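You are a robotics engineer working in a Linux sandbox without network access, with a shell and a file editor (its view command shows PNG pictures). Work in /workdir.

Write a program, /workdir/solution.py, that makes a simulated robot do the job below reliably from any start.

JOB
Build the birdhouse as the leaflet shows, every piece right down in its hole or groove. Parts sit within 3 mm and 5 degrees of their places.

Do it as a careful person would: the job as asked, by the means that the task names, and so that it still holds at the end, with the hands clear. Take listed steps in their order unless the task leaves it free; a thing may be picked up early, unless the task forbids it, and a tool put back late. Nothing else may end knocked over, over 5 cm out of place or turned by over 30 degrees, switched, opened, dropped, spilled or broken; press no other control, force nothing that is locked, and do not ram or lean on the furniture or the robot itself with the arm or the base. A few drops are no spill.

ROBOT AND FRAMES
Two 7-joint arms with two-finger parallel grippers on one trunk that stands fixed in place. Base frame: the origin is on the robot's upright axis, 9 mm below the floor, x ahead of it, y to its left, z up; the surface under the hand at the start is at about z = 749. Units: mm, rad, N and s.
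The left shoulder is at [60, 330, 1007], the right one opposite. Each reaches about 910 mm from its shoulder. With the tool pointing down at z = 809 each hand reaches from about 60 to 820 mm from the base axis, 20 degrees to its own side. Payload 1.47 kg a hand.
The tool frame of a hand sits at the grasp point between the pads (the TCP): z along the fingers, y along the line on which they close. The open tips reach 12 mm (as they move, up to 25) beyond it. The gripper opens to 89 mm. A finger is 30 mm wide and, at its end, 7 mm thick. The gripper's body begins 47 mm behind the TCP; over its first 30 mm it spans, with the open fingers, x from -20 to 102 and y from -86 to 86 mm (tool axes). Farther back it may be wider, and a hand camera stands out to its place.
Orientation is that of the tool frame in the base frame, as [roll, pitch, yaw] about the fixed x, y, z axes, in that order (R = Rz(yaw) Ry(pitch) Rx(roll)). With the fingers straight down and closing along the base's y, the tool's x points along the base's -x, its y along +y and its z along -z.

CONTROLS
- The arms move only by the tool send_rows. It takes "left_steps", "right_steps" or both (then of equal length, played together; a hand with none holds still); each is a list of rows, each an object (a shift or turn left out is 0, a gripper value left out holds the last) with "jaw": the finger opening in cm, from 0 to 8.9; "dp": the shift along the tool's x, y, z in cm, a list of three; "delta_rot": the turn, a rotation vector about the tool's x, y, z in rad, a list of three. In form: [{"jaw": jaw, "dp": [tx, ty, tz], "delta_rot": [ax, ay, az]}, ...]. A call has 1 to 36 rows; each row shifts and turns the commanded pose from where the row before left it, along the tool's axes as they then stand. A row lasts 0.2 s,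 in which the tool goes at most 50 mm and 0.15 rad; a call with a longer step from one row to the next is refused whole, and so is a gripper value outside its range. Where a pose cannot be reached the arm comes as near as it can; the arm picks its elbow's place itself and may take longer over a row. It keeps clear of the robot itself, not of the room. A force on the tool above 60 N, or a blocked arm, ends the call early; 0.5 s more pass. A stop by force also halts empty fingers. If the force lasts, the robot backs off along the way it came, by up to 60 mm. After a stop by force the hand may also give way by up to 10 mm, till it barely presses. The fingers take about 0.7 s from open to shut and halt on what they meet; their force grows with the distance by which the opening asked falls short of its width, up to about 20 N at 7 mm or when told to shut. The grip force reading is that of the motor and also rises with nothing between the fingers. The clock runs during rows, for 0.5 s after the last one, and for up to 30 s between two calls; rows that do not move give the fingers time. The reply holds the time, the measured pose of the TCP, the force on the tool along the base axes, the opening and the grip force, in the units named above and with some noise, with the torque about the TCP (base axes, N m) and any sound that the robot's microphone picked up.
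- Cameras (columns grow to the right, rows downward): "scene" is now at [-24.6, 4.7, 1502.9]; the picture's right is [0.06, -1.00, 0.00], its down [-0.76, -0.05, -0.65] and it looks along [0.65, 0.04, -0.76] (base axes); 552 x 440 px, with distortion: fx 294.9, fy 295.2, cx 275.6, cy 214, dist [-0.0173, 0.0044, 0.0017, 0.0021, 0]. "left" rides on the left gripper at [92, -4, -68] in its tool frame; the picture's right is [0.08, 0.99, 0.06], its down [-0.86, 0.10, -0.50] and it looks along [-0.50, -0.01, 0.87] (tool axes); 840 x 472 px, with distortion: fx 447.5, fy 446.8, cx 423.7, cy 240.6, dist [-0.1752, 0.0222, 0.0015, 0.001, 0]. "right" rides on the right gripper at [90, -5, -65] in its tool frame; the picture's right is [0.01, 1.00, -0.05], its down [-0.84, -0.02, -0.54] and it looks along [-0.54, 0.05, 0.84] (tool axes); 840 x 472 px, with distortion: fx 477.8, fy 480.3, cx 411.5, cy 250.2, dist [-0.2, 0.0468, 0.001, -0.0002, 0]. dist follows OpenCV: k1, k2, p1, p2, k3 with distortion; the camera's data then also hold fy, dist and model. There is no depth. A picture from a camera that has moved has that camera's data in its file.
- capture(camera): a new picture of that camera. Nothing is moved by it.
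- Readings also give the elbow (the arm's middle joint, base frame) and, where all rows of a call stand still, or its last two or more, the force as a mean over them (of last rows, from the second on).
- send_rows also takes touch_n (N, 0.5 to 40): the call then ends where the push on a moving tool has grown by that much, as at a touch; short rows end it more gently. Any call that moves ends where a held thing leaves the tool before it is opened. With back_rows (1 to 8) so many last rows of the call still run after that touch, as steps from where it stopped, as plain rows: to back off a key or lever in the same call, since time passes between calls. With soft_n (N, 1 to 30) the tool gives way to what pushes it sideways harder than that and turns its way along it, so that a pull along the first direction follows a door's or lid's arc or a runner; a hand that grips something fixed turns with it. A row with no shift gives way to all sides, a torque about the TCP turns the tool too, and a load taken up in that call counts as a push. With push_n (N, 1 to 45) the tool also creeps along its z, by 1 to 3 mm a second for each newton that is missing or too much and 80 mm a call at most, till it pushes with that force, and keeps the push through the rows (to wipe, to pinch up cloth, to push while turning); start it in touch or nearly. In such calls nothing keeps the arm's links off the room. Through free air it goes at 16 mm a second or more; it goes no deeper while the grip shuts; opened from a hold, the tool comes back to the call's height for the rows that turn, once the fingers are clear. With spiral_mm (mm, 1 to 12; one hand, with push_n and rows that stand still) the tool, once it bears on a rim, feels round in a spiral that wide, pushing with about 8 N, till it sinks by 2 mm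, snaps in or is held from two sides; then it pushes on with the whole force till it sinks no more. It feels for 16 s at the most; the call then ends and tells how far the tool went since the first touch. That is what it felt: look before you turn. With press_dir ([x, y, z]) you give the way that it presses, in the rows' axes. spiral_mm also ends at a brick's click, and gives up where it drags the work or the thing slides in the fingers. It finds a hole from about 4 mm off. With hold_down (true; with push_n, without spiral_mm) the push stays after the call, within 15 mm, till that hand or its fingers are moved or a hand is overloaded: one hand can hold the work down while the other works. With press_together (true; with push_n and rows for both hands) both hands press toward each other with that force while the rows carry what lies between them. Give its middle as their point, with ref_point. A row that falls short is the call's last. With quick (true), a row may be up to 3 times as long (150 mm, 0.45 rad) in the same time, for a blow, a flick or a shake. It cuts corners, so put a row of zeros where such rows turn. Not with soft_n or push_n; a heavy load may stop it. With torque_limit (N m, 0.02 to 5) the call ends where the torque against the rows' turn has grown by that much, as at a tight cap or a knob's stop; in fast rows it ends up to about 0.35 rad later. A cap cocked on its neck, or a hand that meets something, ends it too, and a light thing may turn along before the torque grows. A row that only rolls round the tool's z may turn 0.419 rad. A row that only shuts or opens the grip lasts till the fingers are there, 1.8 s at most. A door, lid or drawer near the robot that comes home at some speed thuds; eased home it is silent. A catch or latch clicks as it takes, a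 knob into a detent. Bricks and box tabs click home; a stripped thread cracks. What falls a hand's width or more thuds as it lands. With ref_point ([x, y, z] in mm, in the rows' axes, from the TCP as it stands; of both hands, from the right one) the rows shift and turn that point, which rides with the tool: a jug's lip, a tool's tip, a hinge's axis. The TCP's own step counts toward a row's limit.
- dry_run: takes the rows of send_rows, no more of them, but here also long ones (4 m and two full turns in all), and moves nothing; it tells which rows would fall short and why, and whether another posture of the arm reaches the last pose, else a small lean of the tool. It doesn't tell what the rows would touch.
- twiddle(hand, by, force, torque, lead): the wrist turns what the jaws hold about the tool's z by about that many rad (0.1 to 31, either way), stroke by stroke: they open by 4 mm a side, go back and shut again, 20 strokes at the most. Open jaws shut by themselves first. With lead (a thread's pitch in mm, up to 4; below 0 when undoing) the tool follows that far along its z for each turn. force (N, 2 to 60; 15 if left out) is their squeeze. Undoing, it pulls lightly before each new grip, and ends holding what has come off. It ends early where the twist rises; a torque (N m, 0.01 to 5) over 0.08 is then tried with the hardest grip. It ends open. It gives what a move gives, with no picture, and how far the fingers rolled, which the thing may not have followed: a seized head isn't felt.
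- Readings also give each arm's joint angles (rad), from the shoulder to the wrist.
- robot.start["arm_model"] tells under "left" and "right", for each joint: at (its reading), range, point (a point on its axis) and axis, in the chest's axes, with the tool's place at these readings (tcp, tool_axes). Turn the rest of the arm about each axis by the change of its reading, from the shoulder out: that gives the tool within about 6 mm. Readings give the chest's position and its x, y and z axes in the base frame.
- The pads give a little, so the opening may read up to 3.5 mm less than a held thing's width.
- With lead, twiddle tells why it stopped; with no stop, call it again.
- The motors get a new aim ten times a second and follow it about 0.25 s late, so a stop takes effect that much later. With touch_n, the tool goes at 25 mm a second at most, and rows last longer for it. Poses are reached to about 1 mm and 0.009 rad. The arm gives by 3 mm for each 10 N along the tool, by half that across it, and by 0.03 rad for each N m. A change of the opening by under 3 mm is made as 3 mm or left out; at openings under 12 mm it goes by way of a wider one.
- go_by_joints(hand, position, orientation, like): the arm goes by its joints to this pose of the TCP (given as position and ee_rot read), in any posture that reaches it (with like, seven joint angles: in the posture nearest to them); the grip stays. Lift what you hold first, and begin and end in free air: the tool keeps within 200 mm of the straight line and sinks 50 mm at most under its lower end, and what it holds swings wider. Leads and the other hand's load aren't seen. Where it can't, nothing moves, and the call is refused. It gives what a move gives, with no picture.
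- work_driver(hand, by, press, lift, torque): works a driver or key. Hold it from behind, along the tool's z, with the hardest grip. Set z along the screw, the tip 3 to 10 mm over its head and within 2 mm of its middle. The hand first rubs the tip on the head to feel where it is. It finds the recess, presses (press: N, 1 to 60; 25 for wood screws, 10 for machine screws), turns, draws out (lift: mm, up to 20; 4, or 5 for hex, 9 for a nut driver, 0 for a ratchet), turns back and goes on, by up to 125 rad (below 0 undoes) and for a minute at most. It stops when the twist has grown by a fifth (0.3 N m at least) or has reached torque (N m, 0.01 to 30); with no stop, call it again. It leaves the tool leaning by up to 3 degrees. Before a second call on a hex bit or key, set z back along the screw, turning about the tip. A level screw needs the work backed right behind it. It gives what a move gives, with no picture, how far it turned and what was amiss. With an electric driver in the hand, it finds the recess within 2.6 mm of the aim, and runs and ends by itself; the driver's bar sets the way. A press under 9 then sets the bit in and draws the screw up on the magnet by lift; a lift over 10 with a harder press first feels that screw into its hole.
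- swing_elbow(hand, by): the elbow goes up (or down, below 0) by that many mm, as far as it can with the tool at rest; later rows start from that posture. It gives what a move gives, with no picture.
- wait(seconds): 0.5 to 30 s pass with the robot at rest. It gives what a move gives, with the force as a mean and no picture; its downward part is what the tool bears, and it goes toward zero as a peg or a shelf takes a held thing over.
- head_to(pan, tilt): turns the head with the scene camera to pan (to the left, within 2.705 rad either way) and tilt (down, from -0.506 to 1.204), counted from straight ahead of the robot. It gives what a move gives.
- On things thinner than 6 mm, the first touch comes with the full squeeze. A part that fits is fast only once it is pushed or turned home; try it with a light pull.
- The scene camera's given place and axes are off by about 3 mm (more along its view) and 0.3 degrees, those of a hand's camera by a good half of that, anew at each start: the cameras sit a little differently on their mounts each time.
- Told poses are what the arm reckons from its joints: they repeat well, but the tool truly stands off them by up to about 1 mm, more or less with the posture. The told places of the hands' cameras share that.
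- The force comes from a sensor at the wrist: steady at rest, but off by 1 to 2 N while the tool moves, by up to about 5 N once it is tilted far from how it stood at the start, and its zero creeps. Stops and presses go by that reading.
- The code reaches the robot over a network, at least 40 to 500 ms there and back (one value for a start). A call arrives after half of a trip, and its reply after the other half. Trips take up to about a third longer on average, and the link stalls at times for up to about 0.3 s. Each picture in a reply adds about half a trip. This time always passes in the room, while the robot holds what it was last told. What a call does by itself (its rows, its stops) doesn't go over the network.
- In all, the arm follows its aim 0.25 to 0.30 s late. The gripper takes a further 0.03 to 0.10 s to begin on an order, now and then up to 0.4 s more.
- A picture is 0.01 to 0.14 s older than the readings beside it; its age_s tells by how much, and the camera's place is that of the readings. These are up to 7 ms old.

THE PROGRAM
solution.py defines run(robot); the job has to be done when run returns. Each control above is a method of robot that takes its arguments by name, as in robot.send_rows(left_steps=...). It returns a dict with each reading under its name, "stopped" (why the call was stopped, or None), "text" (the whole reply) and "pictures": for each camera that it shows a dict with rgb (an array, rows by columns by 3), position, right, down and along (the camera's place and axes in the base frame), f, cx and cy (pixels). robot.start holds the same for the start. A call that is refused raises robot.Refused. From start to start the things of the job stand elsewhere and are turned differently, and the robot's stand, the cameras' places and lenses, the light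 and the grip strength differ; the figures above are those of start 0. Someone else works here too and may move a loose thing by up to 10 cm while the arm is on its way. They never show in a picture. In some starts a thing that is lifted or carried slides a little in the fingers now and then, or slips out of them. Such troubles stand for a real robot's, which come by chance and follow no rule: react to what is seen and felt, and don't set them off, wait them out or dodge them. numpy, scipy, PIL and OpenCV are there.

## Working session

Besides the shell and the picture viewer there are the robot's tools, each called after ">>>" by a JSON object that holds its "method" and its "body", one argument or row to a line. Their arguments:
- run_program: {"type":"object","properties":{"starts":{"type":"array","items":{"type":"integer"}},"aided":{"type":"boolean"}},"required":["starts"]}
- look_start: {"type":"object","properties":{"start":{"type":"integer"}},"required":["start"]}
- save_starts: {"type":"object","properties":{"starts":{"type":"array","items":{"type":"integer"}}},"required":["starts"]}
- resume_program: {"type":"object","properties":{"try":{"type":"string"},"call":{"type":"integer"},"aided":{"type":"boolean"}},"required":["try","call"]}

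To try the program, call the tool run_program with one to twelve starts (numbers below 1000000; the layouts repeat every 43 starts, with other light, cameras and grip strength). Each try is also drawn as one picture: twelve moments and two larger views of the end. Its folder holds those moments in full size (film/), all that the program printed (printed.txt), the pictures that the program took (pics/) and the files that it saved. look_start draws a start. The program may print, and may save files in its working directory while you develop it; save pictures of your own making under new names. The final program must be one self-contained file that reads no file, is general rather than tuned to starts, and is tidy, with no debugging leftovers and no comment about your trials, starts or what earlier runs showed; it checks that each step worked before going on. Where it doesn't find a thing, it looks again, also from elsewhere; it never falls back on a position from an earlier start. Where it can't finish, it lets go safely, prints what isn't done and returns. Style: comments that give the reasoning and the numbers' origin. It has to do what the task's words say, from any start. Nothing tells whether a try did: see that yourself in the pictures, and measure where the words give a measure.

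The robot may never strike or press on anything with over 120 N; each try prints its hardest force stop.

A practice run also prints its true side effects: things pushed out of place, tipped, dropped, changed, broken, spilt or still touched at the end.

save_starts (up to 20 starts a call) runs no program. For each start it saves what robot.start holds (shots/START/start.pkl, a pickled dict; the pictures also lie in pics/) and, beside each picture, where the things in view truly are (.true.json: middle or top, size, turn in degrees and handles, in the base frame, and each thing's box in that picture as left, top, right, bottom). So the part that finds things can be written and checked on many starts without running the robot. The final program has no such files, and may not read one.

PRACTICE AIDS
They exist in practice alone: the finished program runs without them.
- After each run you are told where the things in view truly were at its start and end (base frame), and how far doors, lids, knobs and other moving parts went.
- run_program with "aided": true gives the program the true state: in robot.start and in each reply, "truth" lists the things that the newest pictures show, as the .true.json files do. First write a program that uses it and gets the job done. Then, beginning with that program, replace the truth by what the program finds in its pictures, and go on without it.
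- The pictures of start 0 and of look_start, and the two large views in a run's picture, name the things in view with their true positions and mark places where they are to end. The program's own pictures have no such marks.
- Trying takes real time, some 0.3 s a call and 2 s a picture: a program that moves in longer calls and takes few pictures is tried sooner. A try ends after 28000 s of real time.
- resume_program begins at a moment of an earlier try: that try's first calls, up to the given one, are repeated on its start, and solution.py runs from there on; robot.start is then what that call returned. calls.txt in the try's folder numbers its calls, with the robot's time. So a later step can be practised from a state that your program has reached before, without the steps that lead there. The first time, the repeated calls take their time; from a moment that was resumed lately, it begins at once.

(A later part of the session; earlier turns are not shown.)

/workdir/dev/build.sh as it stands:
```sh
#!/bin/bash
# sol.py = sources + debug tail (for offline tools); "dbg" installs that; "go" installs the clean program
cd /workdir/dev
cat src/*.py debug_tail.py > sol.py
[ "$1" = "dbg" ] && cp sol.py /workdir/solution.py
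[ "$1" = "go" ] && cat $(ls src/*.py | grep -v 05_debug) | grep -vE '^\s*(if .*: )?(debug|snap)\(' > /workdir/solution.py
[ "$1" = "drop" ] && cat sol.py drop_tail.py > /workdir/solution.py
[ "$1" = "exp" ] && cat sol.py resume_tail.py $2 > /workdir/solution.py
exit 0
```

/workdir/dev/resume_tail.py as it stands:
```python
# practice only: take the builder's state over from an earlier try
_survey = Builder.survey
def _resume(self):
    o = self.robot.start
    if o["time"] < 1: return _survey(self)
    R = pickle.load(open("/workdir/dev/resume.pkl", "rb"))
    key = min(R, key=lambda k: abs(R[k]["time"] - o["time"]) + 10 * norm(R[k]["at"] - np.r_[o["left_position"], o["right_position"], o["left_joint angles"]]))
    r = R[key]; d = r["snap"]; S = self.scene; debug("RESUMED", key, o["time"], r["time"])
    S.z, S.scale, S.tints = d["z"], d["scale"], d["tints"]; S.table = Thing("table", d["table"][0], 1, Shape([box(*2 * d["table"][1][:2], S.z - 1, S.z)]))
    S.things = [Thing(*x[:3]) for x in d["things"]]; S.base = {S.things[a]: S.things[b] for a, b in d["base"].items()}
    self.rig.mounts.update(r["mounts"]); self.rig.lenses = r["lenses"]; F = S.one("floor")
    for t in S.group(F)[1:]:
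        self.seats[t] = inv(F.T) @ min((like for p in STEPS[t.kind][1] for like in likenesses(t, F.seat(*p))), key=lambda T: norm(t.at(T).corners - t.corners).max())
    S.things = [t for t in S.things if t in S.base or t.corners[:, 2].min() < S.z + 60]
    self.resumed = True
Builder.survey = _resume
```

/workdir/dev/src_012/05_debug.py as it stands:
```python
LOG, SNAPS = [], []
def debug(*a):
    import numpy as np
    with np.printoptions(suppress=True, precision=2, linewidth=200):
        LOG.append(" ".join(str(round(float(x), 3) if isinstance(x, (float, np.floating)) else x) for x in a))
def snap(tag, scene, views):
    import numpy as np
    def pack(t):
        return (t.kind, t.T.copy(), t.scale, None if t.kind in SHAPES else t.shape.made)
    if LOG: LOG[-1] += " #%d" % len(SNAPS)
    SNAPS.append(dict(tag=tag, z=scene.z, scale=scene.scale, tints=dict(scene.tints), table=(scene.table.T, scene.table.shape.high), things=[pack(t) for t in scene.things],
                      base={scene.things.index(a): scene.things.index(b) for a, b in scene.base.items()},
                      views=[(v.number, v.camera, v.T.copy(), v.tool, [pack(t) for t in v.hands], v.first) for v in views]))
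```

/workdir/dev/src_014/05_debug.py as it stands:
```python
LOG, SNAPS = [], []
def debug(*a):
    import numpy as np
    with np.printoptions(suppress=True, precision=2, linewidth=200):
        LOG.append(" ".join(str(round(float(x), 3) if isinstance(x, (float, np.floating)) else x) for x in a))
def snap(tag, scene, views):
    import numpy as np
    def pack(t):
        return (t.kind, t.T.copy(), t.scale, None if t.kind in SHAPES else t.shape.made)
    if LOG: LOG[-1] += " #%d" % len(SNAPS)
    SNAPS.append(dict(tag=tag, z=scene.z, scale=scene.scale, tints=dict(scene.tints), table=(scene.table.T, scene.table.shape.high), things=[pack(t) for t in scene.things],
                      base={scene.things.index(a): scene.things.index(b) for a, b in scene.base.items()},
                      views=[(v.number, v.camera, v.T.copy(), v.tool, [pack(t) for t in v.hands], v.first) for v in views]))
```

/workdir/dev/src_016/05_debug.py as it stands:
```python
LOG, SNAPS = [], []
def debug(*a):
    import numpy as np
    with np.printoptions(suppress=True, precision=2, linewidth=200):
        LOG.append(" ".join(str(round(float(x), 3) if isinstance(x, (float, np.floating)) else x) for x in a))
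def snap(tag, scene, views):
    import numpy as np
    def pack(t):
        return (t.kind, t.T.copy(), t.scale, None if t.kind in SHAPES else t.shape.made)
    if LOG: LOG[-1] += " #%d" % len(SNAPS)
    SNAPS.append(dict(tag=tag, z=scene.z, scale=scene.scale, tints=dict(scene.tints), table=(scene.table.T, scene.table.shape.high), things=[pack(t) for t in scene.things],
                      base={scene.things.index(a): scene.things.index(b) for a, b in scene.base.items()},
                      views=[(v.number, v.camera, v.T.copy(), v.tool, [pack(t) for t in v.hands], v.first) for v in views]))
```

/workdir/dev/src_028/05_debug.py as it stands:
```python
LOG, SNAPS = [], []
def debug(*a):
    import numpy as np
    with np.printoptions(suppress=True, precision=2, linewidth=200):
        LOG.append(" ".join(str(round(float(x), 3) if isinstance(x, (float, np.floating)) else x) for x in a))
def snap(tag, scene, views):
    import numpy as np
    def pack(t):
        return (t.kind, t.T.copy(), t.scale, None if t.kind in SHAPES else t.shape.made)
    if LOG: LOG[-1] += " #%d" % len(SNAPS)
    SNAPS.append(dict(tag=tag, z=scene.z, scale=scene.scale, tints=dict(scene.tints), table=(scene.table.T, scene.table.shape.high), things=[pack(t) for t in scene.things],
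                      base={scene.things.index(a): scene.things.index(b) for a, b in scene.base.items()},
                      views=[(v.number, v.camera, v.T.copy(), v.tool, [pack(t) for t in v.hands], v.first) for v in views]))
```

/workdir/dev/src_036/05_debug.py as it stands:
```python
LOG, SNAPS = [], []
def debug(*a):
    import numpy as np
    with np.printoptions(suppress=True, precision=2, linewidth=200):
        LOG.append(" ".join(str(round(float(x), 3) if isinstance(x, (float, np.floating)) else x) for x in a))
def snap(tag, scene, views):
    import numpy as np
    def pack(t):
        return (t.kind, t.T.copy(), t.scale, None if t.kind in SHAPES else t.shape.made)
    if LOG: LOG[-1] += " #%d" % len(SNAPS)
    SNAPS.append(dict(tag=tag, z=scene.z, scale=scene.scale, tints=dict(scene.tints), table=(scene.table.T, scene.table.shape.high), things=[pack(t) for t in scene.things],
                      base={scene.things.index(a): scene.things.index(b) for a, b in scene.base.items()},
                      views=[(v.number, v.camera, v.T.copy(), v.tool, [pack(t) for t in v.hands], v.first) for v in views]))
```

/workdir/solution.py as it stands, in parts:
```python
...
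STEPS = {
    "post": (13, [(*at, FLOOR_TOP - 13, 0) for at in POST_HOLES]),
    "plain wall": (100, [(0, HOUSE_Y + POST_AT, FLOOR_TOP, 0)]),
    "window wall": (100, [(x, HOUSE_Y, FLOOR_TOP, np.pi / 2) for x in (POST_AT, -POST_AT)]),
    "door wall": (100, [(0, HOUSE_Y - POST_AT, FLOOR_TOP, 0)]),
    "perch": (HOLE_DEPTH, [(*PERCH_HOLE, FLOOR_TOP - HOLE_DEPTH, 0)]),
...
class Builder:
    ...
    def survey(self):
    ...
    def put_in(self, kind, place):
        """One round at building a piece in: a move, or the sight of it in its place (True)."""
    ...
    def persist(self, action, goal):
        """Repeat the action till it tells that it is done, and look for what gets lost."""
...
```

```bash
cd /workdir/dev; sed -i 's/for a, b in scene.base.items()}/for a, b in scene.base.items() if a in scene.things}/' src/05_debug.py; ./build.sh drop; cat >> /workdir/solution.py <<'EOF'
DROP = {"post": 1}
def _b(self):
    self.survey()
    for place in STEPS["post"][1]:
        debug("post", place[:2]); self.persist(lambda: self.put_in("post", place), place)
    debug("DONE")
Builder.build = _b
EOF
cp /workdir/solution.py /tmp/droppost.py; tail -8 /workdir/solution.py > e6.py; grep -hE "MISSED|FELT|TOUCHED|SLID|travel off|dry|no vantage|REFUSED|HEARD" /workdir/runs/037_*/log.txt | cut -c1-150 | head -30
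```

```text
   no vantage
   no vantage
   no vantage
   no vantage
   in fingers 0.54 0.615 SLID
   in fingers 0.508 0.601 SLID
   no vantage
   in fingers 0.378 0.588 SLID
   in fingers 0.418 0.524 SLID
   in fingers 0.426 0.53 SLID
```

>>> {"method": "run_program", "body": {
  "starts": [138,139,141,145,150,157],
  "aided": true
}}

```text
start 138: the program ran to its end; ended at 1020 s after 452 calls; force stops 0; side effects: none; picture: runs/038_start138/film.png
truly, at the start (base frame, mm): birdhouse floor middle [612.0, -59.0, 756.0], turned -86.0 degrees; grooved corner post middle [774.0, -278.0, 819.0], turned 69.0 degrees; grooved corner post middle [750.0, -342.0, 819.0], turned 69.0 degrees; grooved corner post middle [726.0, -406.0, 819.0], turned 69.0 degrees; pink door wall middle [744.0, 298.0, 806.0], turned 83.0 degrees; cream window wall middle [651.0, 309.0, 806.0], turned 83.0 degrees; green plain wall middle [635.0, 177.0, 806.0], turned 83.0 degrees; cream window wall middle [727.0, 166.0, 806.0], turned 83.0 degrees; picket fence middle [688.0, -256.0, 782.0], turned 69.0 degrees; picket fence middle [622.0, -431.0, 782.0], turned 69.0 degrees; yellow perch middle [440.0, -50.0, 773.0], turned -41.0 degrees; pine ceiling board middle [509.0, -330.0, 761.0], turned -104.0 degrees; blue roof middle [498.0, 289.0, 790.0], turned -1.0 degrees; red chimney middle [646.0, -368.0, 780.0], turned 69.0 degrees; post block middle [694.0, -358.0, 757.0], turned -111.0 degrees
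truly, at the end (base frame, mm): birdhouse floor middle [612.0, -59.0, 756.0], turned -86.0 degrees; grooved corner post middle [579.0, -4.0, 816.0], turned -86.0 degrees; grooved corner post middle [587.0, -117.0, 816.0], turned 94.0 degrees; grooved corner post middle [692.0, 4.0, 816.0], turned 4.0 degrees; grooved corner post middle [701.0, -109.0, 816.0], turned -86.0 degrees; pink door wall middle [744.0, 298.0, 806.0], turned 83.0 degrees; cream window wall middle [651.0, 309.0, 806.0], turned 83.0 degrees; green plain wall middle [635.0, 177.0, 806.0], turned 83.0 degrees; cream window wall middle [727.0, 166.0, 806.0], turned 83.0 degrees; picket fence middle [688.0, -256.0, 782.0], turned 69.0 degrees; picket fence middle [622.0, -431.0, 782.0], turned 69.0 degrees; yellow perch middle [440.0, -50.0, 773.0], turned -41.0 degrees; pine ceiling board middle [509.0, -330.0, 761.0], turned -104.0 degrees; blue roof middle [498.0, 289.0, 790.0], turned -1.0 degrees; red chimney middle [646.0, -368.0, 780.0], turned 69.0 degrees
the post slipped out of the fingers; trying again
the post slipped out of the fingers; trying again
the post slipped out of the fingers; trying again
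the post slipped out of the fingers; trying again
The birdhouse is built.
cpu 136 pics 104 calls 452

start 139: the program ran to its end; ended at 1139 s after 478 calls; force stops 0; side effects: none; picture: runs/038_start139/film.png
truly, at the start (base frame, mm): birdhouse floor middle [548.0, 10.0, 757.0], turned -78.0 degrees; grooved corner post middle [611.0, 201.0, 822.0], turned -88.0 degrees; grooved corner post middle [608.0, 271.0, 822.0], turned -88.0 degrees; grooved corner post middle [605.0, 341.0, 822.0], turned -88.0 degrees; grooved corner post middle [602.0, 411.0, 822.0], turned -88.0 degrees; pink door wall middle [725.0, -289.0, 809.0], turned -83.0 degrees; cream window wall middle [741.0, -424.0, 809.0], turned -83.0 degrees; green plain wall middle [630.0, -300.0, 809.0], turned -83.0 degrees; cream window wall middle [646.0, -435.0, 809.0], turned -83.0 degrees; picket fence middle [701.0, 214.0, 785.0], turned -88.0 degrees; picket fence middle [693.0, 405.0, 785.0], turned -88.0 degrees; yellow perch middle [496.0, -154.0, 776.0], turned 170.0 degrees; pine ceiling board middle [452.0, -299.0, 763.0], turned 134.0 degrees; blue roof middle [455.0, 228.0, 793.0], turned 102.0 degrees; red chimney middle [604.0, -136.0, 770.0], turned -44.0 degrees
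truly, at the end (base frame, mm): birdhouse floor middle [548.0, 10.0, 757.0], turned -78.0 degrees; grooved corner post middle [645.0, -29.0, 820.0], turned 12.0 degrees; grooved corner post middle [621.0, 85.0, 820.0], turned 11.0 degrees; grooved corner post middle [506.0, 61.0, 820.0], turned -168.0 degrees; grooved corner post middle [530.0, -53.0, 820.0], turned 12.0 degrees; pink door wall middle [725.0, -289.0, 809.0], turned -83.0 degrees; cream window wall middle [741.0, -424.0, 809.0], turned -83.0 degrees; green plain wall middle [630.0, -300.0, 809.0], turned -83.0 degrees; cream window wall middle [646.0, -435.0, 809.0], turned -83.0 degrees; picket fence middle [701.0, 214.0, 785.0], turned -88.0 degrees; picket fence middle [693.0, 405.0, 785.0], turned -88.0 degrees; yellow perch middle [496.0, -154.0, 776.0], turned 170.0 degrees; pine ceiling board middle [452.0, -299.0, 763.0], turned 134.0 degrees; blue roof middle [455.0, 229.0, 793.0], turned 102.0 degrees; red chimney middle [604.0, -136.0, 770.0], turned -44.0 degrees
the post slipped out of the fingers; trying again
the post slipped out of the fingers; trying again
the post slipped out of the fingers; trying again
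the post slipped out of the fingers; trying again
the post slipped out of the fingers; trying again
The birdhouse is built.
cpu 165 pics 100 calls 478

start 141: the program ran to its end; ended at 787 s after 385 calls; force stops 0; side effects: none; picture: runs/038_start141/film.png
truly, at the start (base frame, mm): birdhouse floor middle [445.0, 98.0, 754.0], turned 117.0 degrees; grooved corner post middle [633.0, 458.0, 813.0], turned 81.0 degrees; grooved corner post middle [622.0, 393.0, 813.0], turned 81.0 degrees; grooved corner post middle [612.0, 329.0, 813.0], turned 81.0 degrees; grooved corner post middle [601.0, 264.0, 813.0], turned 81.0 degrees; pink door wall middle [441.0, -296.0, 801.0], turned 76.0 degrees; cream window wall middle [471.0, -173.0, 801.0], turned 76.0 degrees; green plain wall middle [527.0, -317.0, 801.0], turned 76.0 degrees; cream window wall middle [557.0, -194.0, 801.0], turned 76.0 degrees; picket fence middle [549.0, 463.0, 779.0], turned 81.0 degrees; picket fence middle [520.0, 287.0, 779.0], turned 81.0 degrees; yellow perch middle [633.0, 41.0, 770.0], turned -38.0 degrees; pine ceiling board middle [351.0, -163.0, 759.0], turned -86.0 degrees; blue roof middle [347.0, 434.0, 786.0], turned -132.0 degrees; red chimney middle [651.0, -253.0, 765.0], turned 50.0 degrees; post block middle [573.0, 368.0, 755.0], turned -99.0 degrees
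truly, at the end (base frame, mm): birdhouse floor middle [445.0, 98.0, 754.0], turned 117.0 degrees; grooved corner post middle [349.0, 110.0, 811.0], turned -63.0 degrees; grooved corner post middle [398.0, 13.0, 811.0], turned 27.0 degrees; grooved corner post middle [446.0, 159.0, 811.0], turned -63.0 degrees; grooved corner post middle [495.0, 62.0, 811.0], turned -63.0 degrees; pink door wall middle [441.0, -296.0, 801.0], turned 76.0 degrees; cream window wall middle [471.0, -173.0, 801.0], turned 76.0 degrees; green plain wall middle [527.0, -317.0, 801.0], turned 76.0 degrees; cream window wall middle [557.0, -194.0, 801.0], turned 76.0 degrees; picket fence middle [549.0, 463.0, 779.0], turned 81.0 degrees; picket fence middle [520.0, 287.0, 779.0], turned 81.0 degrees; yellow perch middle [633.0, 41.0, 770.0], turned -38.0 degrees; pine ceiling board middle [351.0, -163.0, 759.0], turned -86.0 degrees; blue roof middle [347.0, 434.0, 786.0], turned -132.0 degrees; red chimney middle [651.0, -253.0, 765.0], turned 50.0 degrees; wall block middle [499.0, -245.0, 755.0], turned -104.0 degrees
the post slipped out of the fingers; trying again
the post slipped out of the fingers; trying again
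the post slipped out of the fingers; trying again
the post slipped out of the fingers; trying again
The birdhouse is built.
cpu 149 pics 91 calls 385

start 145: the program ran to its end; ended at 1955 s after 835 calls; force stops 0; side effects: none; picture: runs/038_start145/film.png
truly, at the start (base frame, mm): birdhouse floor middle [457.0, 135.0, 742.0], turned -94.0 degrees; grooved corner post middle [561.0, -24.0, 806.0], turned 95.0 degrees; grooved corner post middle [567.0, -93.0, 806.0], turned 95.0 degrees; grooved corner post middle [573.0, -163.0, 806.0], turned 95.0 degrees; grooved corner post middle [580.0, -232.0, 806.0], turned 95.0 degrees; pink door wall middle [481.0, 465.0, 793.0], turned -97.0 degrees; cream window wall middle [575.0, 454.0, 793.0], turned -97.0 degrees; green plain wall middle [465.0, 331.0, 793.0], turned 83.0 degrees; cream window wall middle [559.0, 320.0, 793.0], turned 83.0 degrees; picket fence middle [472.0, -41.0, 769.0], turned 95.0 degrees; picket fence middle [489.0, -231.0, 769.0], turned 95.0 degrees; yellow perch middle [505.0, -309.0, 760.0], turned -115.0 degrees; pine ceiling board middle [348.0, -107.0, 748.0], turned -83.0 degrees; blue roof middle [326.0, 427.0, 777.0], turned 25.0 degrees; red chimney middle [641.0, -75.0, 754.0], turned -76.0 degrees; post block middle [523.0, -132.0, 743.0], turned -85.0 degrees
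truly, at the end (base frame, mm): birdhouse floor middle [457.0, 134.0, 742.0], turned -94.0 degrees; grooved corner post middle [539.0, 71.0, 804.0], turned 176.0 degrees; grooved corner post middle [546.0, 186.0, 804.0], turned -93.0 degrees; grooved corner post middle [423.0, 78.0, 804.0], turned 86.0 degrees; grooved corner post middle [430.0, 195.0, 804.0], turned -5.0 degrees; pink door wall middle [481.0, 465.0, 793.0], turned -97.0 degrees; cream window wall middle [575.0, 454.0, 793.0], turned -97.0 degrees; green plain wall middle [465.0, 331.0, 793.0], turned 83.0 degrees; cream window wall middle [559.0, 320.0, 793.0], turned 83.0 degrees; picket fence middle [453.0, -52.0, 769.0], turned 98.0 degrees; picket fence middle [479.0, -240.0, 769.0], turned 98.0 degrees; yellow perch middle [505.0, -309.0, 760.0], turned -115.0 degrees; pine ceiling board middle [348.0, -107.0, 748.0], turned -83.0 degrees; blue roof middle [326.0, 427.0, 777.0], turned 25.0 degrees; red chimney middle [641.0, -75.0, 754.0], turned -76.0 degrees; wall block middle [520.0, 393.0, 743.0], turned -97.0 degrees
the post slipped out of the fingers; trying again
the post slipped out of the fingers; trying again
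the post slipped out of the fingers; trying again
the post slipped out of the fingers; trying again
the post slipped out of the fingers; trying again
The birdhouse is built.
cpu 410 pics 188 calls 835

start 150: the program ran to its end; ended at 919 s after 435 calls; force stops 0; side effects: none; picture: runs/038_start150/film.png
truly, at the start (base frame, mm): birdhouse floor middle [559.0, 13.0, 761.0], turned -172.0 degrees; grooved corner post middle [626.0, -154.0, 819.0], turned 104.0 degrees; grooved corner post middle [642.0, -215.0, 819.0], turned 104.0 degrees; grooved corner post middle [658.0, -277.0, 819.0], turned 104.0 degrees; grooved corner post middle [674.0, -339.0, 819.0], turned 104.0 degrees; pink door wall middle [676.0, 345.0, 807.0], turned 63.0 degrees; cream window wall middle [753.0, 305.0, 807.0], turned -117.0 degrees; green plain wall middle [619.0, 236.0, 807.0], turned -117.0 degrees; cream window wall middle [696.0, 196.0, 807.0], turned 63.0 degrees; picket fence middle [549.0, -183.0, 785.0], turned 104.0 degrees; picket fence middle [593.0, -351.0, 785.0], turned 104.0 degrees; yellow perch middle [801.0, -375.0, 777.0], turned 111.0 degrees; pine ceiling board middle [425.0, -352.0, 766.0], turned 69.0 degrees; blue roof middle [489.0, 253.0, 792.0], turned 57.0 degrees; red chimney middle [691.0, -436.0, 772.0], turned 96.0 degrees; post block middle [608.0, -257.0, 762.0], turned -76.0 degrees
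truly, at the end (base frame, mm): birdhouse floor middle [559.0, 14.0, 761.0], turned -172.0 degrees; grooved corner post middle [607.0, 49.0, 817.0], turned 98.0 degrees; grooved corner post middle [503.0, 34.0, 817.0], turned -82.0 degrees; grooved corner post middle [622.0, -56.0, 817.0], turned 98.0 degrees; grooved corner post middle [517.0, -71.0, 817.0], turned 95.0 degrees; pink door wall middle [676.0, 345.0, 807.0], turned 63.0 degrees; cream window wall middle [753.0, 305.0, 807.0], turned -117.0 degrees; green plain wall middle [619.0, 236.0, 807.0], turned -117.0 degrees; cream window wall middle [696.0, 196.0, 807.0], turned 63.0 degrees; picket fence middle [549.0, -183.0, 785.0], turned 105.0 degrees; picket fence middle [593.0, -351.0, 785.0], turned 105.0 degrees; yellow perch middle [801.0, -375.0, 777.0], turned 111.0 degrees; pine ceiling board middle [425.0, -352.0, 766.0], turned 69.0 degrees; blue roof middle [489.0, 253.0, 792.0], turned 57.0 degrees; red chimney middle [737.0, -432.0, 761.0], turned -118.0 degrees
the post slipped out of the fingers; trying again
the post slipped out of the fingers; trying again
the post slipped out of the fingers; trying again
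the post slipped out of the fingers; trying again
The birdhouse is built.
cpu 189 pics 96 calls 435

start 157: the program ran to its end; ended at 788 s after 387 calls; force stops 0; side effects: none; picture: runs/038_start157/film.png
truly, at the start (base frame, mm): birdhouse floor middle [581.0, -37.0, 756.0], turned -116.0 degrees; grooved corner post middle [703.0, -264.0, 813.0], turned 86.0 degrees; grooved corner post middle [699.0, -326.0, 813.0], turned 86.0 degrees; grooved corner post middle [694.0, -387.0, 813.0], turned 86.0 degrees; grooved corner post middle [689.0, -449.0, 813.0], turned 86.0 degrees; pink door wall middle [732.0, 201.0, 802.0], turned 86.0 degrees; cream window wall middle [656.0, 326.0, 802.0], turned 86.0 degrees; green plain wall middle [648.0, 206.0, 802.0], turned -94.0 degrees; cream window wall middle [740.0, 320.0, 802.0], turned -94.0 degrees; picket fence middle [623.0, -266.0, 780.0], turned 86.0 degrees; picket fence middle [610.0, -434.0, 780.0], turned 86.0 degrees; yellow perch middle [456.0, -432.0, 772.0], turned -173.0 degrees; pine ceiling board middle [423.0, -263.0, 762.0], turned -118.0 degrees; blue roof middle [485.0, 256.0, 787.0], turned 171.0 degrees; red chimney middle [770.0, -300.0, 767.0], turned -124.0 degrees; post block middle [654.0, -353.0, 757.0], turned -94.0 degrees
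truly, at the end (base frame, mm): birdhouse floor middle [581.0, -37.0, 756.0], turned -116.0 degrees; grooved corner post middle [628.0, -117.0, 811.0], turned 64.0 degrees; grooved corner post middle [535.0, -72.0, 811.0], turned -25.0 degrees; grooved corner post middle [579.0, 21.0, 811.0], turned -115.0 degrees; grooved corner post middle [672.0, -24.0, 811.0], turned 154.0 degrees; pink door wall middle [732.0, 201.0, 802.0], turned 86.0 degrees; cream window wall middle [656.0, 326.0, 802.0], turned 86.0 degrees; green plain wall middle [648.0, 206.0, 802.0], turned -94.0 degrees; cream window wall middle [740.0, 320.0, 802.0], turned -94.0 degrees; picket fence middle [624.0, -266.0, 780.0], turned 85.0 degrees; picket fence middle [610.0, -434.0, 780.0], turned 85.0 degrees; yellow perch middle [456.0, -432.0, 772.0], turned -173.0 degrees; pine ceiling board middle [423.0, -263.0, 762.0], turned -118.0 degrees; blue roof middle [485.0, 256.0, 787.0], turned 171.0 degrees; red chimney middle [770.0, -300.0, 767.0], turned -124.0 degrees
the post slipped out of the fingers; trying again
the post slipped out of the fingers; trying again
the post slipped out of the fingers; trying again
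the post slipped out of the fingers; trying again
The birdhouse is built.
cpu 154 pics 91 calls 387
```

```bash
cd /workdir/runs; for s in 138 139 141 150 157; do echo == $s; grep -E "STROKE|TOUCHED|TROUBLE|MISSED|FELT|travel off|dry|REFUSED|TRUTH" 038_start$s/log.txt | grep -v "slipped" | cut -c1-150; done;  echo == 145; grep -E "^post|plan|STROKE|TOUCHED|TROUBLE|MISSED|FELT|travel off|dry|REFUSED|TRUTH|refound|touched|grip" 038_start145/log.txt | cut -c1-150
```

```text
== 138
 STROKE right 47 0 slide [ 900.8  -312.09  757.58] [ 636.8  -568.09  757.58]
   travel off left [ 4.59  1.26 -1.22] [ 0.    0.01 -0.  ] [ 593.36 -267.01 1100.1 ] [0.599, 0.614, 0.314, 1.307, -0.194, 0.29, 1.208]
== 139
 STROKE left 28 50 slide [499.75 132.55 758.08] [395.75   4.55 758.08]
 STROKE left 18 0 slide [557.98 296.78 757.9 ] [525.98 432.78 757.9 ]
== 141
== 150
 STROKE right 17 50 slide [520.23 130.21 761.6 ] [392.23 106.21 761.6 ]
== 157
== 145
   refound perch 0.616 [ 505.96 -309.43  761.07] 0.0 free 0.622 [ 506.12 -309.33  761.45] 0.009 #7
   refound chimney 0.531 [641.77 -74.55 755.34] 0.0 free 0.532 [641.81 -74.51 755.48] 0.004 #16 #17
post (55, 81)
 plan 0.047 ('left', np.float64(25.342907108380622), 0) to floor [538.7   70.82 739.85] play 14 t 136.4
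   grip 25.2 25.343 [0.1, 0.6, 0.5] off [0.72 0.37 0.8 ]
   TROUBLE the post slipped out of the fingers
   refound post 0.213 [560.27 -22.36 806.54] 0.0 free 0.584 [537.11 -12.58 824.41] 2.779 #29
 STROKE left 9 0 slide [537.11 -12.58 824.41] [601.11  27.42 824.41]
   refound post 0.582 [536.76 -12.1  822.33] 2.761 free 0.659 [538.95 -13.18 816.33] 2.761 #39
 STROKE left 10 0 slide [536.76 -12.1  822.33] [608.76  35.9  822.33]
   touched [ 0.34 -0.1  -5.94]
   refound post 0.211 [561.82 -16.1  807.71] 0.0 free 0.217 [553.85  -4.78 818.32] 0.296 #49
   refound post 0.157 [559.07 -21.13 805.49] 0.0 free 0.35 [564.68  -7.58 815.44] 2.857 #59
   refound post 0.229 [561.71 -17.75 807.15] 0.0 free 0.582 [564.49  -5.92 817.9 ] 2.864 #69
 STROKE left 8 0 slide [564.49  -5.92 817.9 ] [596.49  50.08 817.9 ]
   touched [ 0.51  0.42 -5.54]
   refound post 0.475 [656.83   8.86 743.51] 1.554 free 0.472 [656.79   8.88 743.8 ] 1.55 #79 #80
   refound post 0.705 [656.32   8.8  742.96] 1.573 free 0.705 [656.33   8.82 742.97] 1.574 #89
 plan 12.185 ('right', np.float64(25.342907108380622), 1.9) to table [ 305.45 -395.46  741.83] play 14 t 741.1
   grip 25.5 25.343 [0.7, -0.3, 1.3] off [ 0.33  1.22 -0.33]
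 plan 4.333 ('right', np.float64(25.342907108380622), 1.05) to floor [538.02  70.26 739.57] play 14 t 806.3
   grip 25.2 25.343 [0.5, 0.1, 0.1] off [-0.57  0.07  0.03]
post (-55, 81)
 plan 0.297 ('left', np.float64(25.342907108380622), 0) to floor [546.49 187.85 741.29] play 14 t 858.3
   grip 25.2 25.343 [-0.4, 0.2, 1.2] off [ 0.23 -0.04  0.99]
   TROUBLE the post slipped out of the fingers
   refound post 0.0 [564.35 -43.03 957.78] 0.005 free 0.0 [564.35 -43.03 957.78] 0.005 #111
   refound post 0.0 [564.35 -43.03 957.78] 0.005 free 0.0 [564.35 -43.03 957.78] 0.005 #120
   refound post 0.0 [564.35 -43.03 957.78] 0.005 free 0.601 [ 536.69 -171.42  769.3 ] 1.57 #130
 STROKE right 22 0 slide [ 536.69 -171.42  769.3 ] [ 392.69 -251.42  769.3 ]
   touched [-0.45 -0.11 -0.64]
   TRUTH MOVED post block [-14.  -9.   0.]
   refound post rack 0.457 [ 508.2  -138.99  744.03]
   refound post 0.0 [ 392.69 -251.42  769.3 ] 1.57 free 0.545 [ 511.65 -171.61  766.98] 1.573 #140
 plan 1.139 ('left', np.float64(25.342907108380622), 0.3) to floor [547.09 182.8  738.8 ] play 14 t 1208.2
   travel off left [-0.51 -1.39  3.82] [-0. -0. -0.] [ 555.23 -160.47 1099.1 ] [0.604, 0.819, 0.33, 0.571, -0.066, 1.536, -0.625]
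   grip 25.5 25.343 [0.1, 0.3, 2.4] off [0.13 0.1  0.73]
   TROUBLE the post slipped out of the fingers
   refound post 0.0 [546.74 130.03 958.36] 0.036 free 0.657 [530.59 173.27 767.51] 1.574 #153
 plan 5.016 ('left', np.float64(25.342907108380622), -1.05) to post rack [542.15 -28.84 743.33] play 14 t 1313.8
   grip 25.2 25.343 [0.0, 0.0, 2.2] off [0.28 0.39 0.38]
 plan 13.249 ('right', np.float64(25.342907108380622), 1.57) to table [ 293.97 -263.67  741.83] play 14 t 1394.5
   grip 25.2 25.343 [0.3, 0.4, 0.6] off [-0.28 -0.04 -0.04]
 plan 5.077 ('right', np.float64(25.342907108380622), 1.05) to floor [546.87 186.7  740.13] play 14 t 1458.4
   grip 25.5 25.343 [0.4, 0.3, 0.8] off [ 0.26  0.41 -0.32]
   TROUBLE the post slipped out of the fingers
   travel off left [-2.9 -0.3  2.9] [-0.01  0.   -0.  ] [ 340.  410. 1100.] [-0.257, -0.635, -0.021, 2.227, -0.005, 1.548, -0.271] #166
   refound post 0.667 [ 371.4  -304.14  743.58] 1.579 free 0.664 [ 371.37 -304.17  743.58] 1.579 #175
 plan 5.207 ('right', np.float64(25.342907108380622), 1.05) to floor [547.91 188.74 739.31] play 14 t 1545.0
   grip 25.2 25.343 [-0.2, 0.0, 0.2] off [ 0.3  -0.98 -0.69]
post (55, -29)
 plan 0.044 ('left', np.float64(25.342907108380622), 0) to floor [423.24  78.98 740.62] play 14 t 1611.4
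   grip 25.2 25.343 [1.0, -0.8, 2.6] off [ 0.28  0.73 -0.18]
post (-55, -29)
 plan 0.807 ('right', np.float64(25.342907108380622), 0) to floor [430.83 194.49 741.47] play 14 t 1663.6
   grip 25.5 25.343 [0.1, 0.2, 0.6] off [ 0.48 -0.32  0.77]
   TROUBLE the post slipped out of the fingers
   refound post 0.583 [447.48   8.74 742.82] 1.57 free 0.584 [447.4    8.72 742.81] 1.57 #199
 STROKE left 22 50 slide [447.48   8.74 742.82] [279.48  56.74 742.82]
   touched [-0.26 -0.66 -1.2 ]
   refound post 0.751 [284.1   53.35 743.04] 1.569 free 0.751 [284.1   53.35 743.04] 1.569 #208
 plan 5.947 ('right', np.float64(25.342907108380622), 1.05) to floor [431.42 195.06 739.58] play 14 t 1870.6
   grip 25.5 25.343 [-0.5, 0.3, 0.8] off [-0.74  0.18 -0.  ]
```

```bash
cd /workdir/dev; sed -i 's/^DROP = .*/DROP = {"plain wall": 0.3, "window wall": 0.3, "door wall": 0.3, "fence": 0.5, "perch": 0.7, "ceiling": 0.7, "roof": 0.7, "chimney": 0.7}/' drop_tail.py; ./build.sh drop
```

```text
(no output)
```

>>> {"method": "run_program", "body": {
  "starts": [151,152,153,154,155,156],
  "aided": true
}}

```text
start 151: the program ran to its end; ended at 1718 s after 748 calls; force stops 0; side effects: none; picture: runs/039_start151/film.png
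truly, at the start (base frame, mm): birdhouse floor middle [515.0, -49.0, 753.0], turned -107.0 degrees; grooved corner post middle [690.0, 327.0, 809.0], turned 90.0 degrees; grooved corner post middle [690.0, 265.0, 809.0], turned 90.0 degrees; grooved corner post middle [689.0, 204.0, 809.0], turned 90.0 degrees; grooved corner post middle [689.0, 143.0, 809.0], turned 90.0 degrees; pink door wall middle [623.0, -254.0, 798.0], turned 77.0 degrees; cream window wall middle [595.0, -369.0, 798.0], turned 77.0 degrees; green plain wall middle [542.0, -234.0, 798.0], turned 77.0 degrees; cream window wall middle [514.0, -350.0, 798.0], turned 77.0 degrees; picket fence middle [611.0, 319.0, 776.0], turned 90.0 degrees; picket fence middle [610.0, 152.0, 776.0], turned 90.0 degrees; yellow perch middle [389.0, -230.0, 769.0], turned 155.0 degrees; pine ceiling board middle [325.0, -375.0, 758.0], turned -32.0 degrees; blue roof middle [429.0, 266.0, 783.0], turned -98.0 degrees; red chimney middle [338.0, -40.0, 763.0], turned 127.0 degrees; wall block middle [568.0, -302.0, 754.0], turned -103.0 degrees
truly, at the end (base frame, mm): birdhouse floor middle [515.0, -49.0, 753.0], turned -107.0 degrees; grooved corner post middle [505.0, 8.0, 807.0], turned 73.0 degrees; grooved corner post middle [474.0, -90.0, 807.0], turned 163.0 degrees; pink door wall middle [489.0, -41.0, 809.0], turned 73.0 degrees; picket fence middle [451.0, 18.0, 775.0], turned 73.0 degrees; picket fence middle [425.0, -70.0, 775.0], turned 73.0 degrees; yellow perch middle [460.0, -32.0, 776.0], turned 76.0 degrees; pine ceiling board middle [539.0, -56.0, 871.0], turned 73.0 degrees; blue roof middle [540.0, -55.0, 905.0], turned -107.0 degrees; red chimney middle [540.0, -55.0, 956.0],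 turned -107.0 degrees; wall block middle [568.0, -302.0, 754.0], turned -104.0 degrees
the fence slipped out of the fingers; trying again
the ceiling slipped out of the fingers; trying again
the roof slipped out of the fingers; trying again
the chimney slipped out of the fingers; trying again
The birdhouse is built.
cpu 202 pics 191 calls 748

start 152: the program ran to its end; ended at 2082 s after 1117 calls; force stops 0; side effects: house roof was dropped, not set down; picture: runs/039_start152/film.png
truly, at the start (base frame, mm): birdhouse floor middle [450.0, -34.0, 751.0], turned -109.0 degrees; grooved corner post middle [762.0, 354.0, 810.0], turned 178.0 degrees; grooved corner post middle [760.0, 289.0, 810.0], turned 89.0 degrees; grooved corner post middle [759.0, 225.0, 810.0], turned 178.0 degrees; grooved corner post middle [758.0, 160.0, 810.0], turned 89.0 degrees; pink door wall middle [705.0, -222.0, 798.0], turned 78.0 degrees; cream window wall middle [593.0, -327.0, 798.0], turned -102.0 degrees; green plain wall middle [619.0, -204.0, 798.0], turned -102.0 degrees; cream window wall middle [680.0, -345.0, 798.0], turned 78.0 degrees; picket fence middle [678.0, 347.0, 776.0], turned 89.0 degrees; picket fence middle [675.0, 171.0, 776.0], turned 89.0 degrees; yellow perch middle [720.0, -11.0, 767.0], turned -53.0 degrees; pine ceiling board middle [411.0, -323.0, 756.0], turned -175.0 degrees; blue roof middle [495.0, 255.0, 783.0], turned 79.0 degrees; red chimney middle [630.0, -108.0, 762.0], turned -161.0 degrees
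truly, at the end (base frame, mm): birdhouse floor middle [450.0, -34.0, 751.0], turned -109.0 degrees; grooved corner post middle [507.0, -111.0, 808.0], turned -19.0 degrees; grooved corner post middle [405.0, -76.0, 808.0], turned 71.0 degrees; grooved corner post middle [441.0, 26.0, 808.0], turned 71.0 degrees; pink door wall middle [423.0, -25.0, 810.0], turned 70.0 degrees; cream window wall middle [455.0, -93.0, 810.0], turned 161.0 degrees; picket fence middle [353.0, -53.0, 774.0], turned 71.0 degrees; picket fence middle [385.0, 39.0, 774.0], turned -109.0 degrees; yellow perch middle [392.0, -15.0, 775.0], turned -61.0 degrees; pine ceiling board middle [474.0, -42.0, 876.0], turned -109.0 degrees; blue roof middle [488.0, 155.0, 783.0], turned 76.0 degrees; red chimney middle [475.0, -40.0, 914.0], turned 162.0 degrees
the perch slipped out of the fingers; trying again
the fence slipped out of the fingers; trying again
the fence slipped out of the fingers; trying again
the ceiling slipped out of the fingers; trying again
the ceiling slipped out of the fingers; trying again
the roof slipped out of the fingers; trying again
the left arm didn't get where it was sent; trying again
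the left arm didn't get where it was sent; trying again
the left arm didn't get where it was sent; trying again
the left arm didn't get where it was sent; trying again
the left arm didn't get where it was sent; trying again
the left arm didn't get where it was sent; trying again
the left arm didn't get where it was sent; trying again
the left arm didn't get where it was sent; trying again
the left arm didn't get where it was sent; trying again
the left arm didn't get where it was sent; trying again
the left arm didn't get where it was sent; trying again
the left arm didn't get where it was sent; trying again
the left arm didn't get where it was sent; trying again
the left arm didn't get where it was sent; trying again
the left arm didn't get where it was sent; trying again
the left arm didn't get where it was sent; trying again
the left arm didn't get where it was sent; trying again
the left arm didn't get where it was sent; trying again
the left arm didn't get where it was sent; trying again
the chimney slipped out of the fingers; trying again
the chimney slipped out of the fingers; trying again
The birdhouse is built.
cpu 344 pics 249 calls 1117

start 153: the program ran to its end; ended at 7278 s after 2647 calls; force stops 0; side effects: none; picture: runs/039_start153/film.png
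truly, at the start (base frame, mm): birdhouse floor middle [674.0, 66.0, 757.0], turned -5.0 degrees; grooved corner post middle [674.0, -89.0, 815.0], turned 118.0 degrees; grooved corner post middle [702.0, -147.0, 815.0], turned 116.0 degrees; grooved corner post middle [729.0, -205.0, 815.0], turned 113.0 degrees; grooved corner post middle [757.0, -262.0, 815.0], turned 116.0 degrees; pink door wall middle [659.0, 255.0, 804.0], turned 98.0 degrees; cream window wall middle [642.0, 378.0, 804.0], turned 98.0 degrees; green plain wall middle [729.0, 390.0, 804.0], turned 98.0 degrees; cream window wall middle [746.0, 267.0, 804.0], turned 98.0 degrees; picket fence middle [603.0, -133.0, 781.0], turned 116.0 degrees; picket fence middle [679.0, -290.0, 781.0], turned 116.0 degrees; yellow perch middle [416.0, 0.0, 773.0], turned 76.0 degrees; pine ceiling board middle [456.0, -203.0, 762.0], turned 76.0 degrees; blue roof middle [507.0, 274.0, 789.0], turned 114.0 degrees; post block middle [676.0, -195.0, 758.0], turned -64.0 degrees
truly, at the end (base frame, mm): birdhouse floor middle [674.0, 65.0, 757.0], turned -5.0 degrees; grooved corner post middle [735.0, 138.0, 813.0], turned 175.0 degrees; grooved corner post middle [629.0, 148.0, 813.0], turned -96.0 degrees; grooved corner post middle [725.0, 32.0, 813.0], turned 175.0 degrees; grooved corner post middle [619.0, 42.0, 813.0], turned 175.0 degrees; pink door wall middle [638.0, 235.0, 803.0], turned 119.0 degrees; cream window wall middle [447.0, 481.0, 749.0], turned -168.0 degrees; green plain wall middle [682.0, 142.0, 815.0], turned 175.0 degrees; cream window wall middle [704.0, 401.0, 763.0], turned 119.0 degrees; picket fence middle [603.0, -133.0, 781.0], turned 116.0 degrees; picket fence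 middle [679.0, -290.0, 781.0], turned 116.0 degrees; yellow perch middle [416.0, 0.0, 773.0], turned 76.0 degrees; pine ceiling board middle [456.0, -203.0, 762.0], turned 76.0 degrees; blue roof middle [505.0, 275.0, 789.0], turned 114.0 degrees; red chimney middle [737.0, -379.0, 768.0], turned 154.0 degrees; wall block middle [650.0, 311.0, 758.0], turned -61.0 degrees
the window wall slipped out of the fingers; trying again
the window wall isn't where it was; trying again
the door wall isn't where it was; trying again
the right arm doesn't reach so far; trying again
the right arm doesn't reach so far; trying again
the right arm doesn't reach so far; trying again
the right arm doesn't reach so far; trying again
the perch isn't where it was; trying again
the fence isn't where it was; trying again
the fence isn't where it was; trying again
null coordinate frame) in rotation matrix 0: [[ 8.73321925e-02  1.47831229e-18 -2.82321237e-01]
 [ 1.47831229e-18  1.21335578e-17  4.57295581e-19]
 [-2.82321237e-01  4.57295581e-19  9.12667807e-01]].

cpu 1913 pics 529 calls 2647

start 154: the program ran to its end; ended at 1441 s after 761 calls; force stops 5, the hardest at 68 N; side effects: none; picture: runs/039_start154/film.png
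truly, at the start (base frame, mm): birdhouse floor middle [559.0, 102.0, 760.0], turned -73.0 degrees; grooved corner post middle [615.0, -48.0, 820.0], turned 99.0 degrees; grooved corner post middle [625.0, -112.0, 820.0], turned 99.0 degrees; grooved corner post middle [635.0, -177.0, 820.0], turned 99.0 degrees; grooved corner post middle [645.0, -241.0, 820.0], turned 99.0 degrees; pink door wall middle [616.0, 494.0, 808.0], turned 93.0 degrees; cream window wall middle [532.0, 364.0, 808.0], turned 93.0 degrees; green plain wall middle [527.0, 490.0, 808.0], turned 93.0 degrees; cream window wall middle [621.0, 368.0, 808.0], turned 93.0 degrees; picket fence middle [534.0, -69.0, 785.0], turned 99.0 degrees; picket fence middle [561.0, -245.0, 785.0], turned 99.0 degrees; yellow perch middle [365.0, 50.0, 777.0], turned -53.0 degrees; pine ceiling board middle [418.0, -101.0, 766.0], turned 105.0 degrees; blue roof middle [381.0, 374.0, 793.0], turned -84.0 degrees; red chimney middle [613.0, -332.0, 772.0], turned 100.0 degrees; wall block middle [574.0, 429.0, 761.0], turned -87.0 degrees
truly, at the end (base frame, mm): birdhouse floor middle [560.0, 102.0, 760.0], turned -73.0 degrees; grooved corner post middle [621.0, 177.0, 818.0], turned -163.0 degrees; grooved corner post middle [549.0, 42.0, 818.0], turned 16.0 degrees; grooved corner post middle [517.0, 145.0, 818.0], turned 107.0 degrees; pink door wall middle [533.0, 94.0, 820.0], turned -72.0 degrees; cream window wall middle [570.0, 161.0, 820.0], turned 17.0 degrees; picket fence middle [494.0, 30.0, 784.0], turned -73.0 degrees; picket fence middle [464.0, 124.0, 784.0], turned 107.0 degrees; yellow perch middle [502.0, 84.0, 785.0], turned -37.0 degrees; pine ceiling board middle [452.0, 27.0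, 803.0], turned -162.0 degrees; blue roof middle [585.0, 109.0, 921.0], turned -73.0 degrees; red chimney middle [394.0, -31.0, 761.0], turned 88.0 degrees; wall block middle [574.0, 429.0, 761.0], turned -87.0 degrees
the door wall slipped out of the fingers; trying again
the ceiling slipped out of the fingers; trying again
the chimney slipped out of the fingers; trying again
the chimney doesn't go in; trying again
the chimney doesn't go in; trying again
Stopped, as no hand can bring the chimney to its place. Not built in: ceiling, chimney.
cpu 285 pics 209 calls 761

start 155: the program ran to its end; ended at 3762 s after 1593 calls; force stops 0; side effects: house roof was dropped, not set down; picture: runs/039_start155/film.png
truly, at the start (base frame, mm): birdhouse floor middle [427.0, -1.0, 755.0], turned 85.0 degrees; grooved corner post middle [621.0, 102.0, 815.0], turned 88.0 degrees; grooved corner post middle [622.0, 168.0, 815.0], turned -92.0 degrees; grooved corner post middle [622.0, 233.0, 815.0], turned -179.0 degrees; grooved corner post middle [622.0, 299.0, 815.0], turned -90.0 degrees; pink door wall middle [575.0, -216.0, 803.0], turned -100.0 degrees; cream window wall middle [554.0, -342.0, 803.0], turned -100.0 degrees; green plain wall middle [487.0, -202.0, 803.0], turned 80.0 degrees; cream window wall middle [466.0, -327.0, 803.0], turned 80.0 degrees; picket fence middle [706.0, 111.0, 780.0], turned -90.0 degrees; picket fence middle [706.0, 290.0, 780.0], turned -90.0 degrees; yellow perch middle [650.0, -476.0, 772.0], turned 140.0 degrees; pine ceiling board middle [329.0, -298.0, 760.0], turned 172.0 degrees; blue roof middle [466.0, 323.0, 787.0], turned -153.0 degrees; red chimney middle [625.0, -401.0, 766.0], turned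 25.0 degrees; wall block middle [521.0, -272.0, 756.0], turned 80.0 degrees
truly, at the end (base frame, mm): birdhouse floor middle [427.0, 1.0, 755.0], turned 85.0 degrees; grooved corner post middle [352.0, 62.0, 813.0], turned 175.0 degrees; grooved corner post middle [343.0, -47.0, 813.0], turned -96.0 degrees; grooved corner post middle [452.0, -56.0, 813.0], turned -95.0 degrees; cream window wall middle [398.0, -51.0, 815.0], turned -4.0 degrees; green plain wall middle [348.0, 7.0, 815.0], turned 85.0 degrees; picket fence middle [706.0, 111.0, 780.0], turned -90.0 degrees; picket fence middle [440.0, -519.0, 770.0], turned -179.0 degrees; pine ceiling board middle [402.0, 4.0, 881.0], turned -95.0 degrees; blue roof middle [475.0, 232.0, 787.0], turned -141.0 degrees; red chimney middle [625.0, -401.0, 766.0], turned 25.0 degrees; wall block middle [539.0, -225.0, 756.0], turned 90.0 degrees
the window wall slipped out of the fingers; trying again
the window wall slipped out of the fingers; trying again
the fence slipped out of the fingers; trying again
the fence isn't where it was; trying again
the fence isn't where it was; trying again
the ceiling slipped out of the fingers; trying again
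the roof isn't where it was; trying again
the roof slipped out of the fingers; trying again
the roof isn't where it was; trying again
the chimney isn't where it was; trying again
The birdhouse is built.
cpu 928 pics 368 calls 1593

start 156: the program ran to its end; ended at 6472 s after 2384 calls; force stops 0; side effects: none; picture: runs/039_start156/film.png
truly, at the start (base frame, mm): birdhouse floor middle [604.0, -64.0, 746.0], turned 0.0 degrees; grooved corner post middle [767.0, -251.0, 802.0], turned 75.0 degrees; grooved corner post middle [751.0, -310.0, 802.0], turned 75.0 degrees; grooved corner post middle [736.0, -369.0, 802.0], turned 75.0 degrees; grooved corner post middle [720.0, -428.0, 802.0], turned 75.0 degrees; pink door wall middle [766.0, 248.0, 791.0], turned -78.0 degrees; cream window wall middle [684.0, 231.0, 791.0], turned -78.0 degrees; green plain wall middle [790.0, 132.0, 791.0], turned -78.0 degrees; cream window wall middle [709.0, 115.0, 791.0], turned 102.0 degrees; picket fence middle [688.0, -239.0, 770.0], turned 75.0 degrees; picket fence middle [646.0, -400.0, 770.0], turned 75.0 degrees; yellow perch middle [764.0, -140.0, 762.0], turned -37.0 degrees; pine ceiling board middle [511.0, -299.0, 751.0], turned 178.0 degrees; blue roof middle [506.0, 265.0, 777.0], turned 121.0 degrees; red chimney middle [582.0, -415.0, 757.0], turned 165.0 degrees; post block middle [703.0, -329.0, 747.0], turned -105.0 degrees
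truly, at the end (base frame, mm): birdhouse floor middle [604.0, -64.0, 746.0], turned 0.0 degrees; grooved corner post middle [553.0, -91.0, 801.0], turned 88.0 degrees; grooved corner post middle [656.0, -91.0, 801.0], turned 0.0 degrees; grooved corner post middle [553.0, 11.0, 801.0], turned 1.0 degrees; grooved corner post middle [655.0, 11.0, 801.0], turned 0.0 degrees; pink door wall middle [605.0, -91.0, 802.0], turned 0.0 degrees; cream window wall middle [554.0, -40.0, 802.0], turned -90.0 degrees; green plain wall middle [604.0, 11.0, 802.0], turned 0.0 degrees; cream window wall middle [656.0, -40.0, 802.0], turned 90.0 degrees; picket fence middle [688.0, -239.0, 770.0], turned 75.0 degrees; picket fence middle [646.0, -400.0, 770.0], turned 75.0 degrees; yellow perch middle [625.0, -236.0, 762.0], turned -59.0 degrees; pine ceiling board middle [513.0, -299.0, 751.0], turned 178.0 degrees; blue roof middle [462.0, 254.0, 777.0], turned 91.0 degrees; red chimney middle [538.0, -401.0, 747.0], turned 146.0 degrees
the door wall slipped out of the fingers; trying again
the perch slipped out of the fingers; trying again
the fence isn't where it was; trying again
the fence isn't where it was; trying again
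the ceiling or something near it was in the fingers' way; trying again
The birdhouse is built.
cpu 1757 pics 487 calls 2384
```

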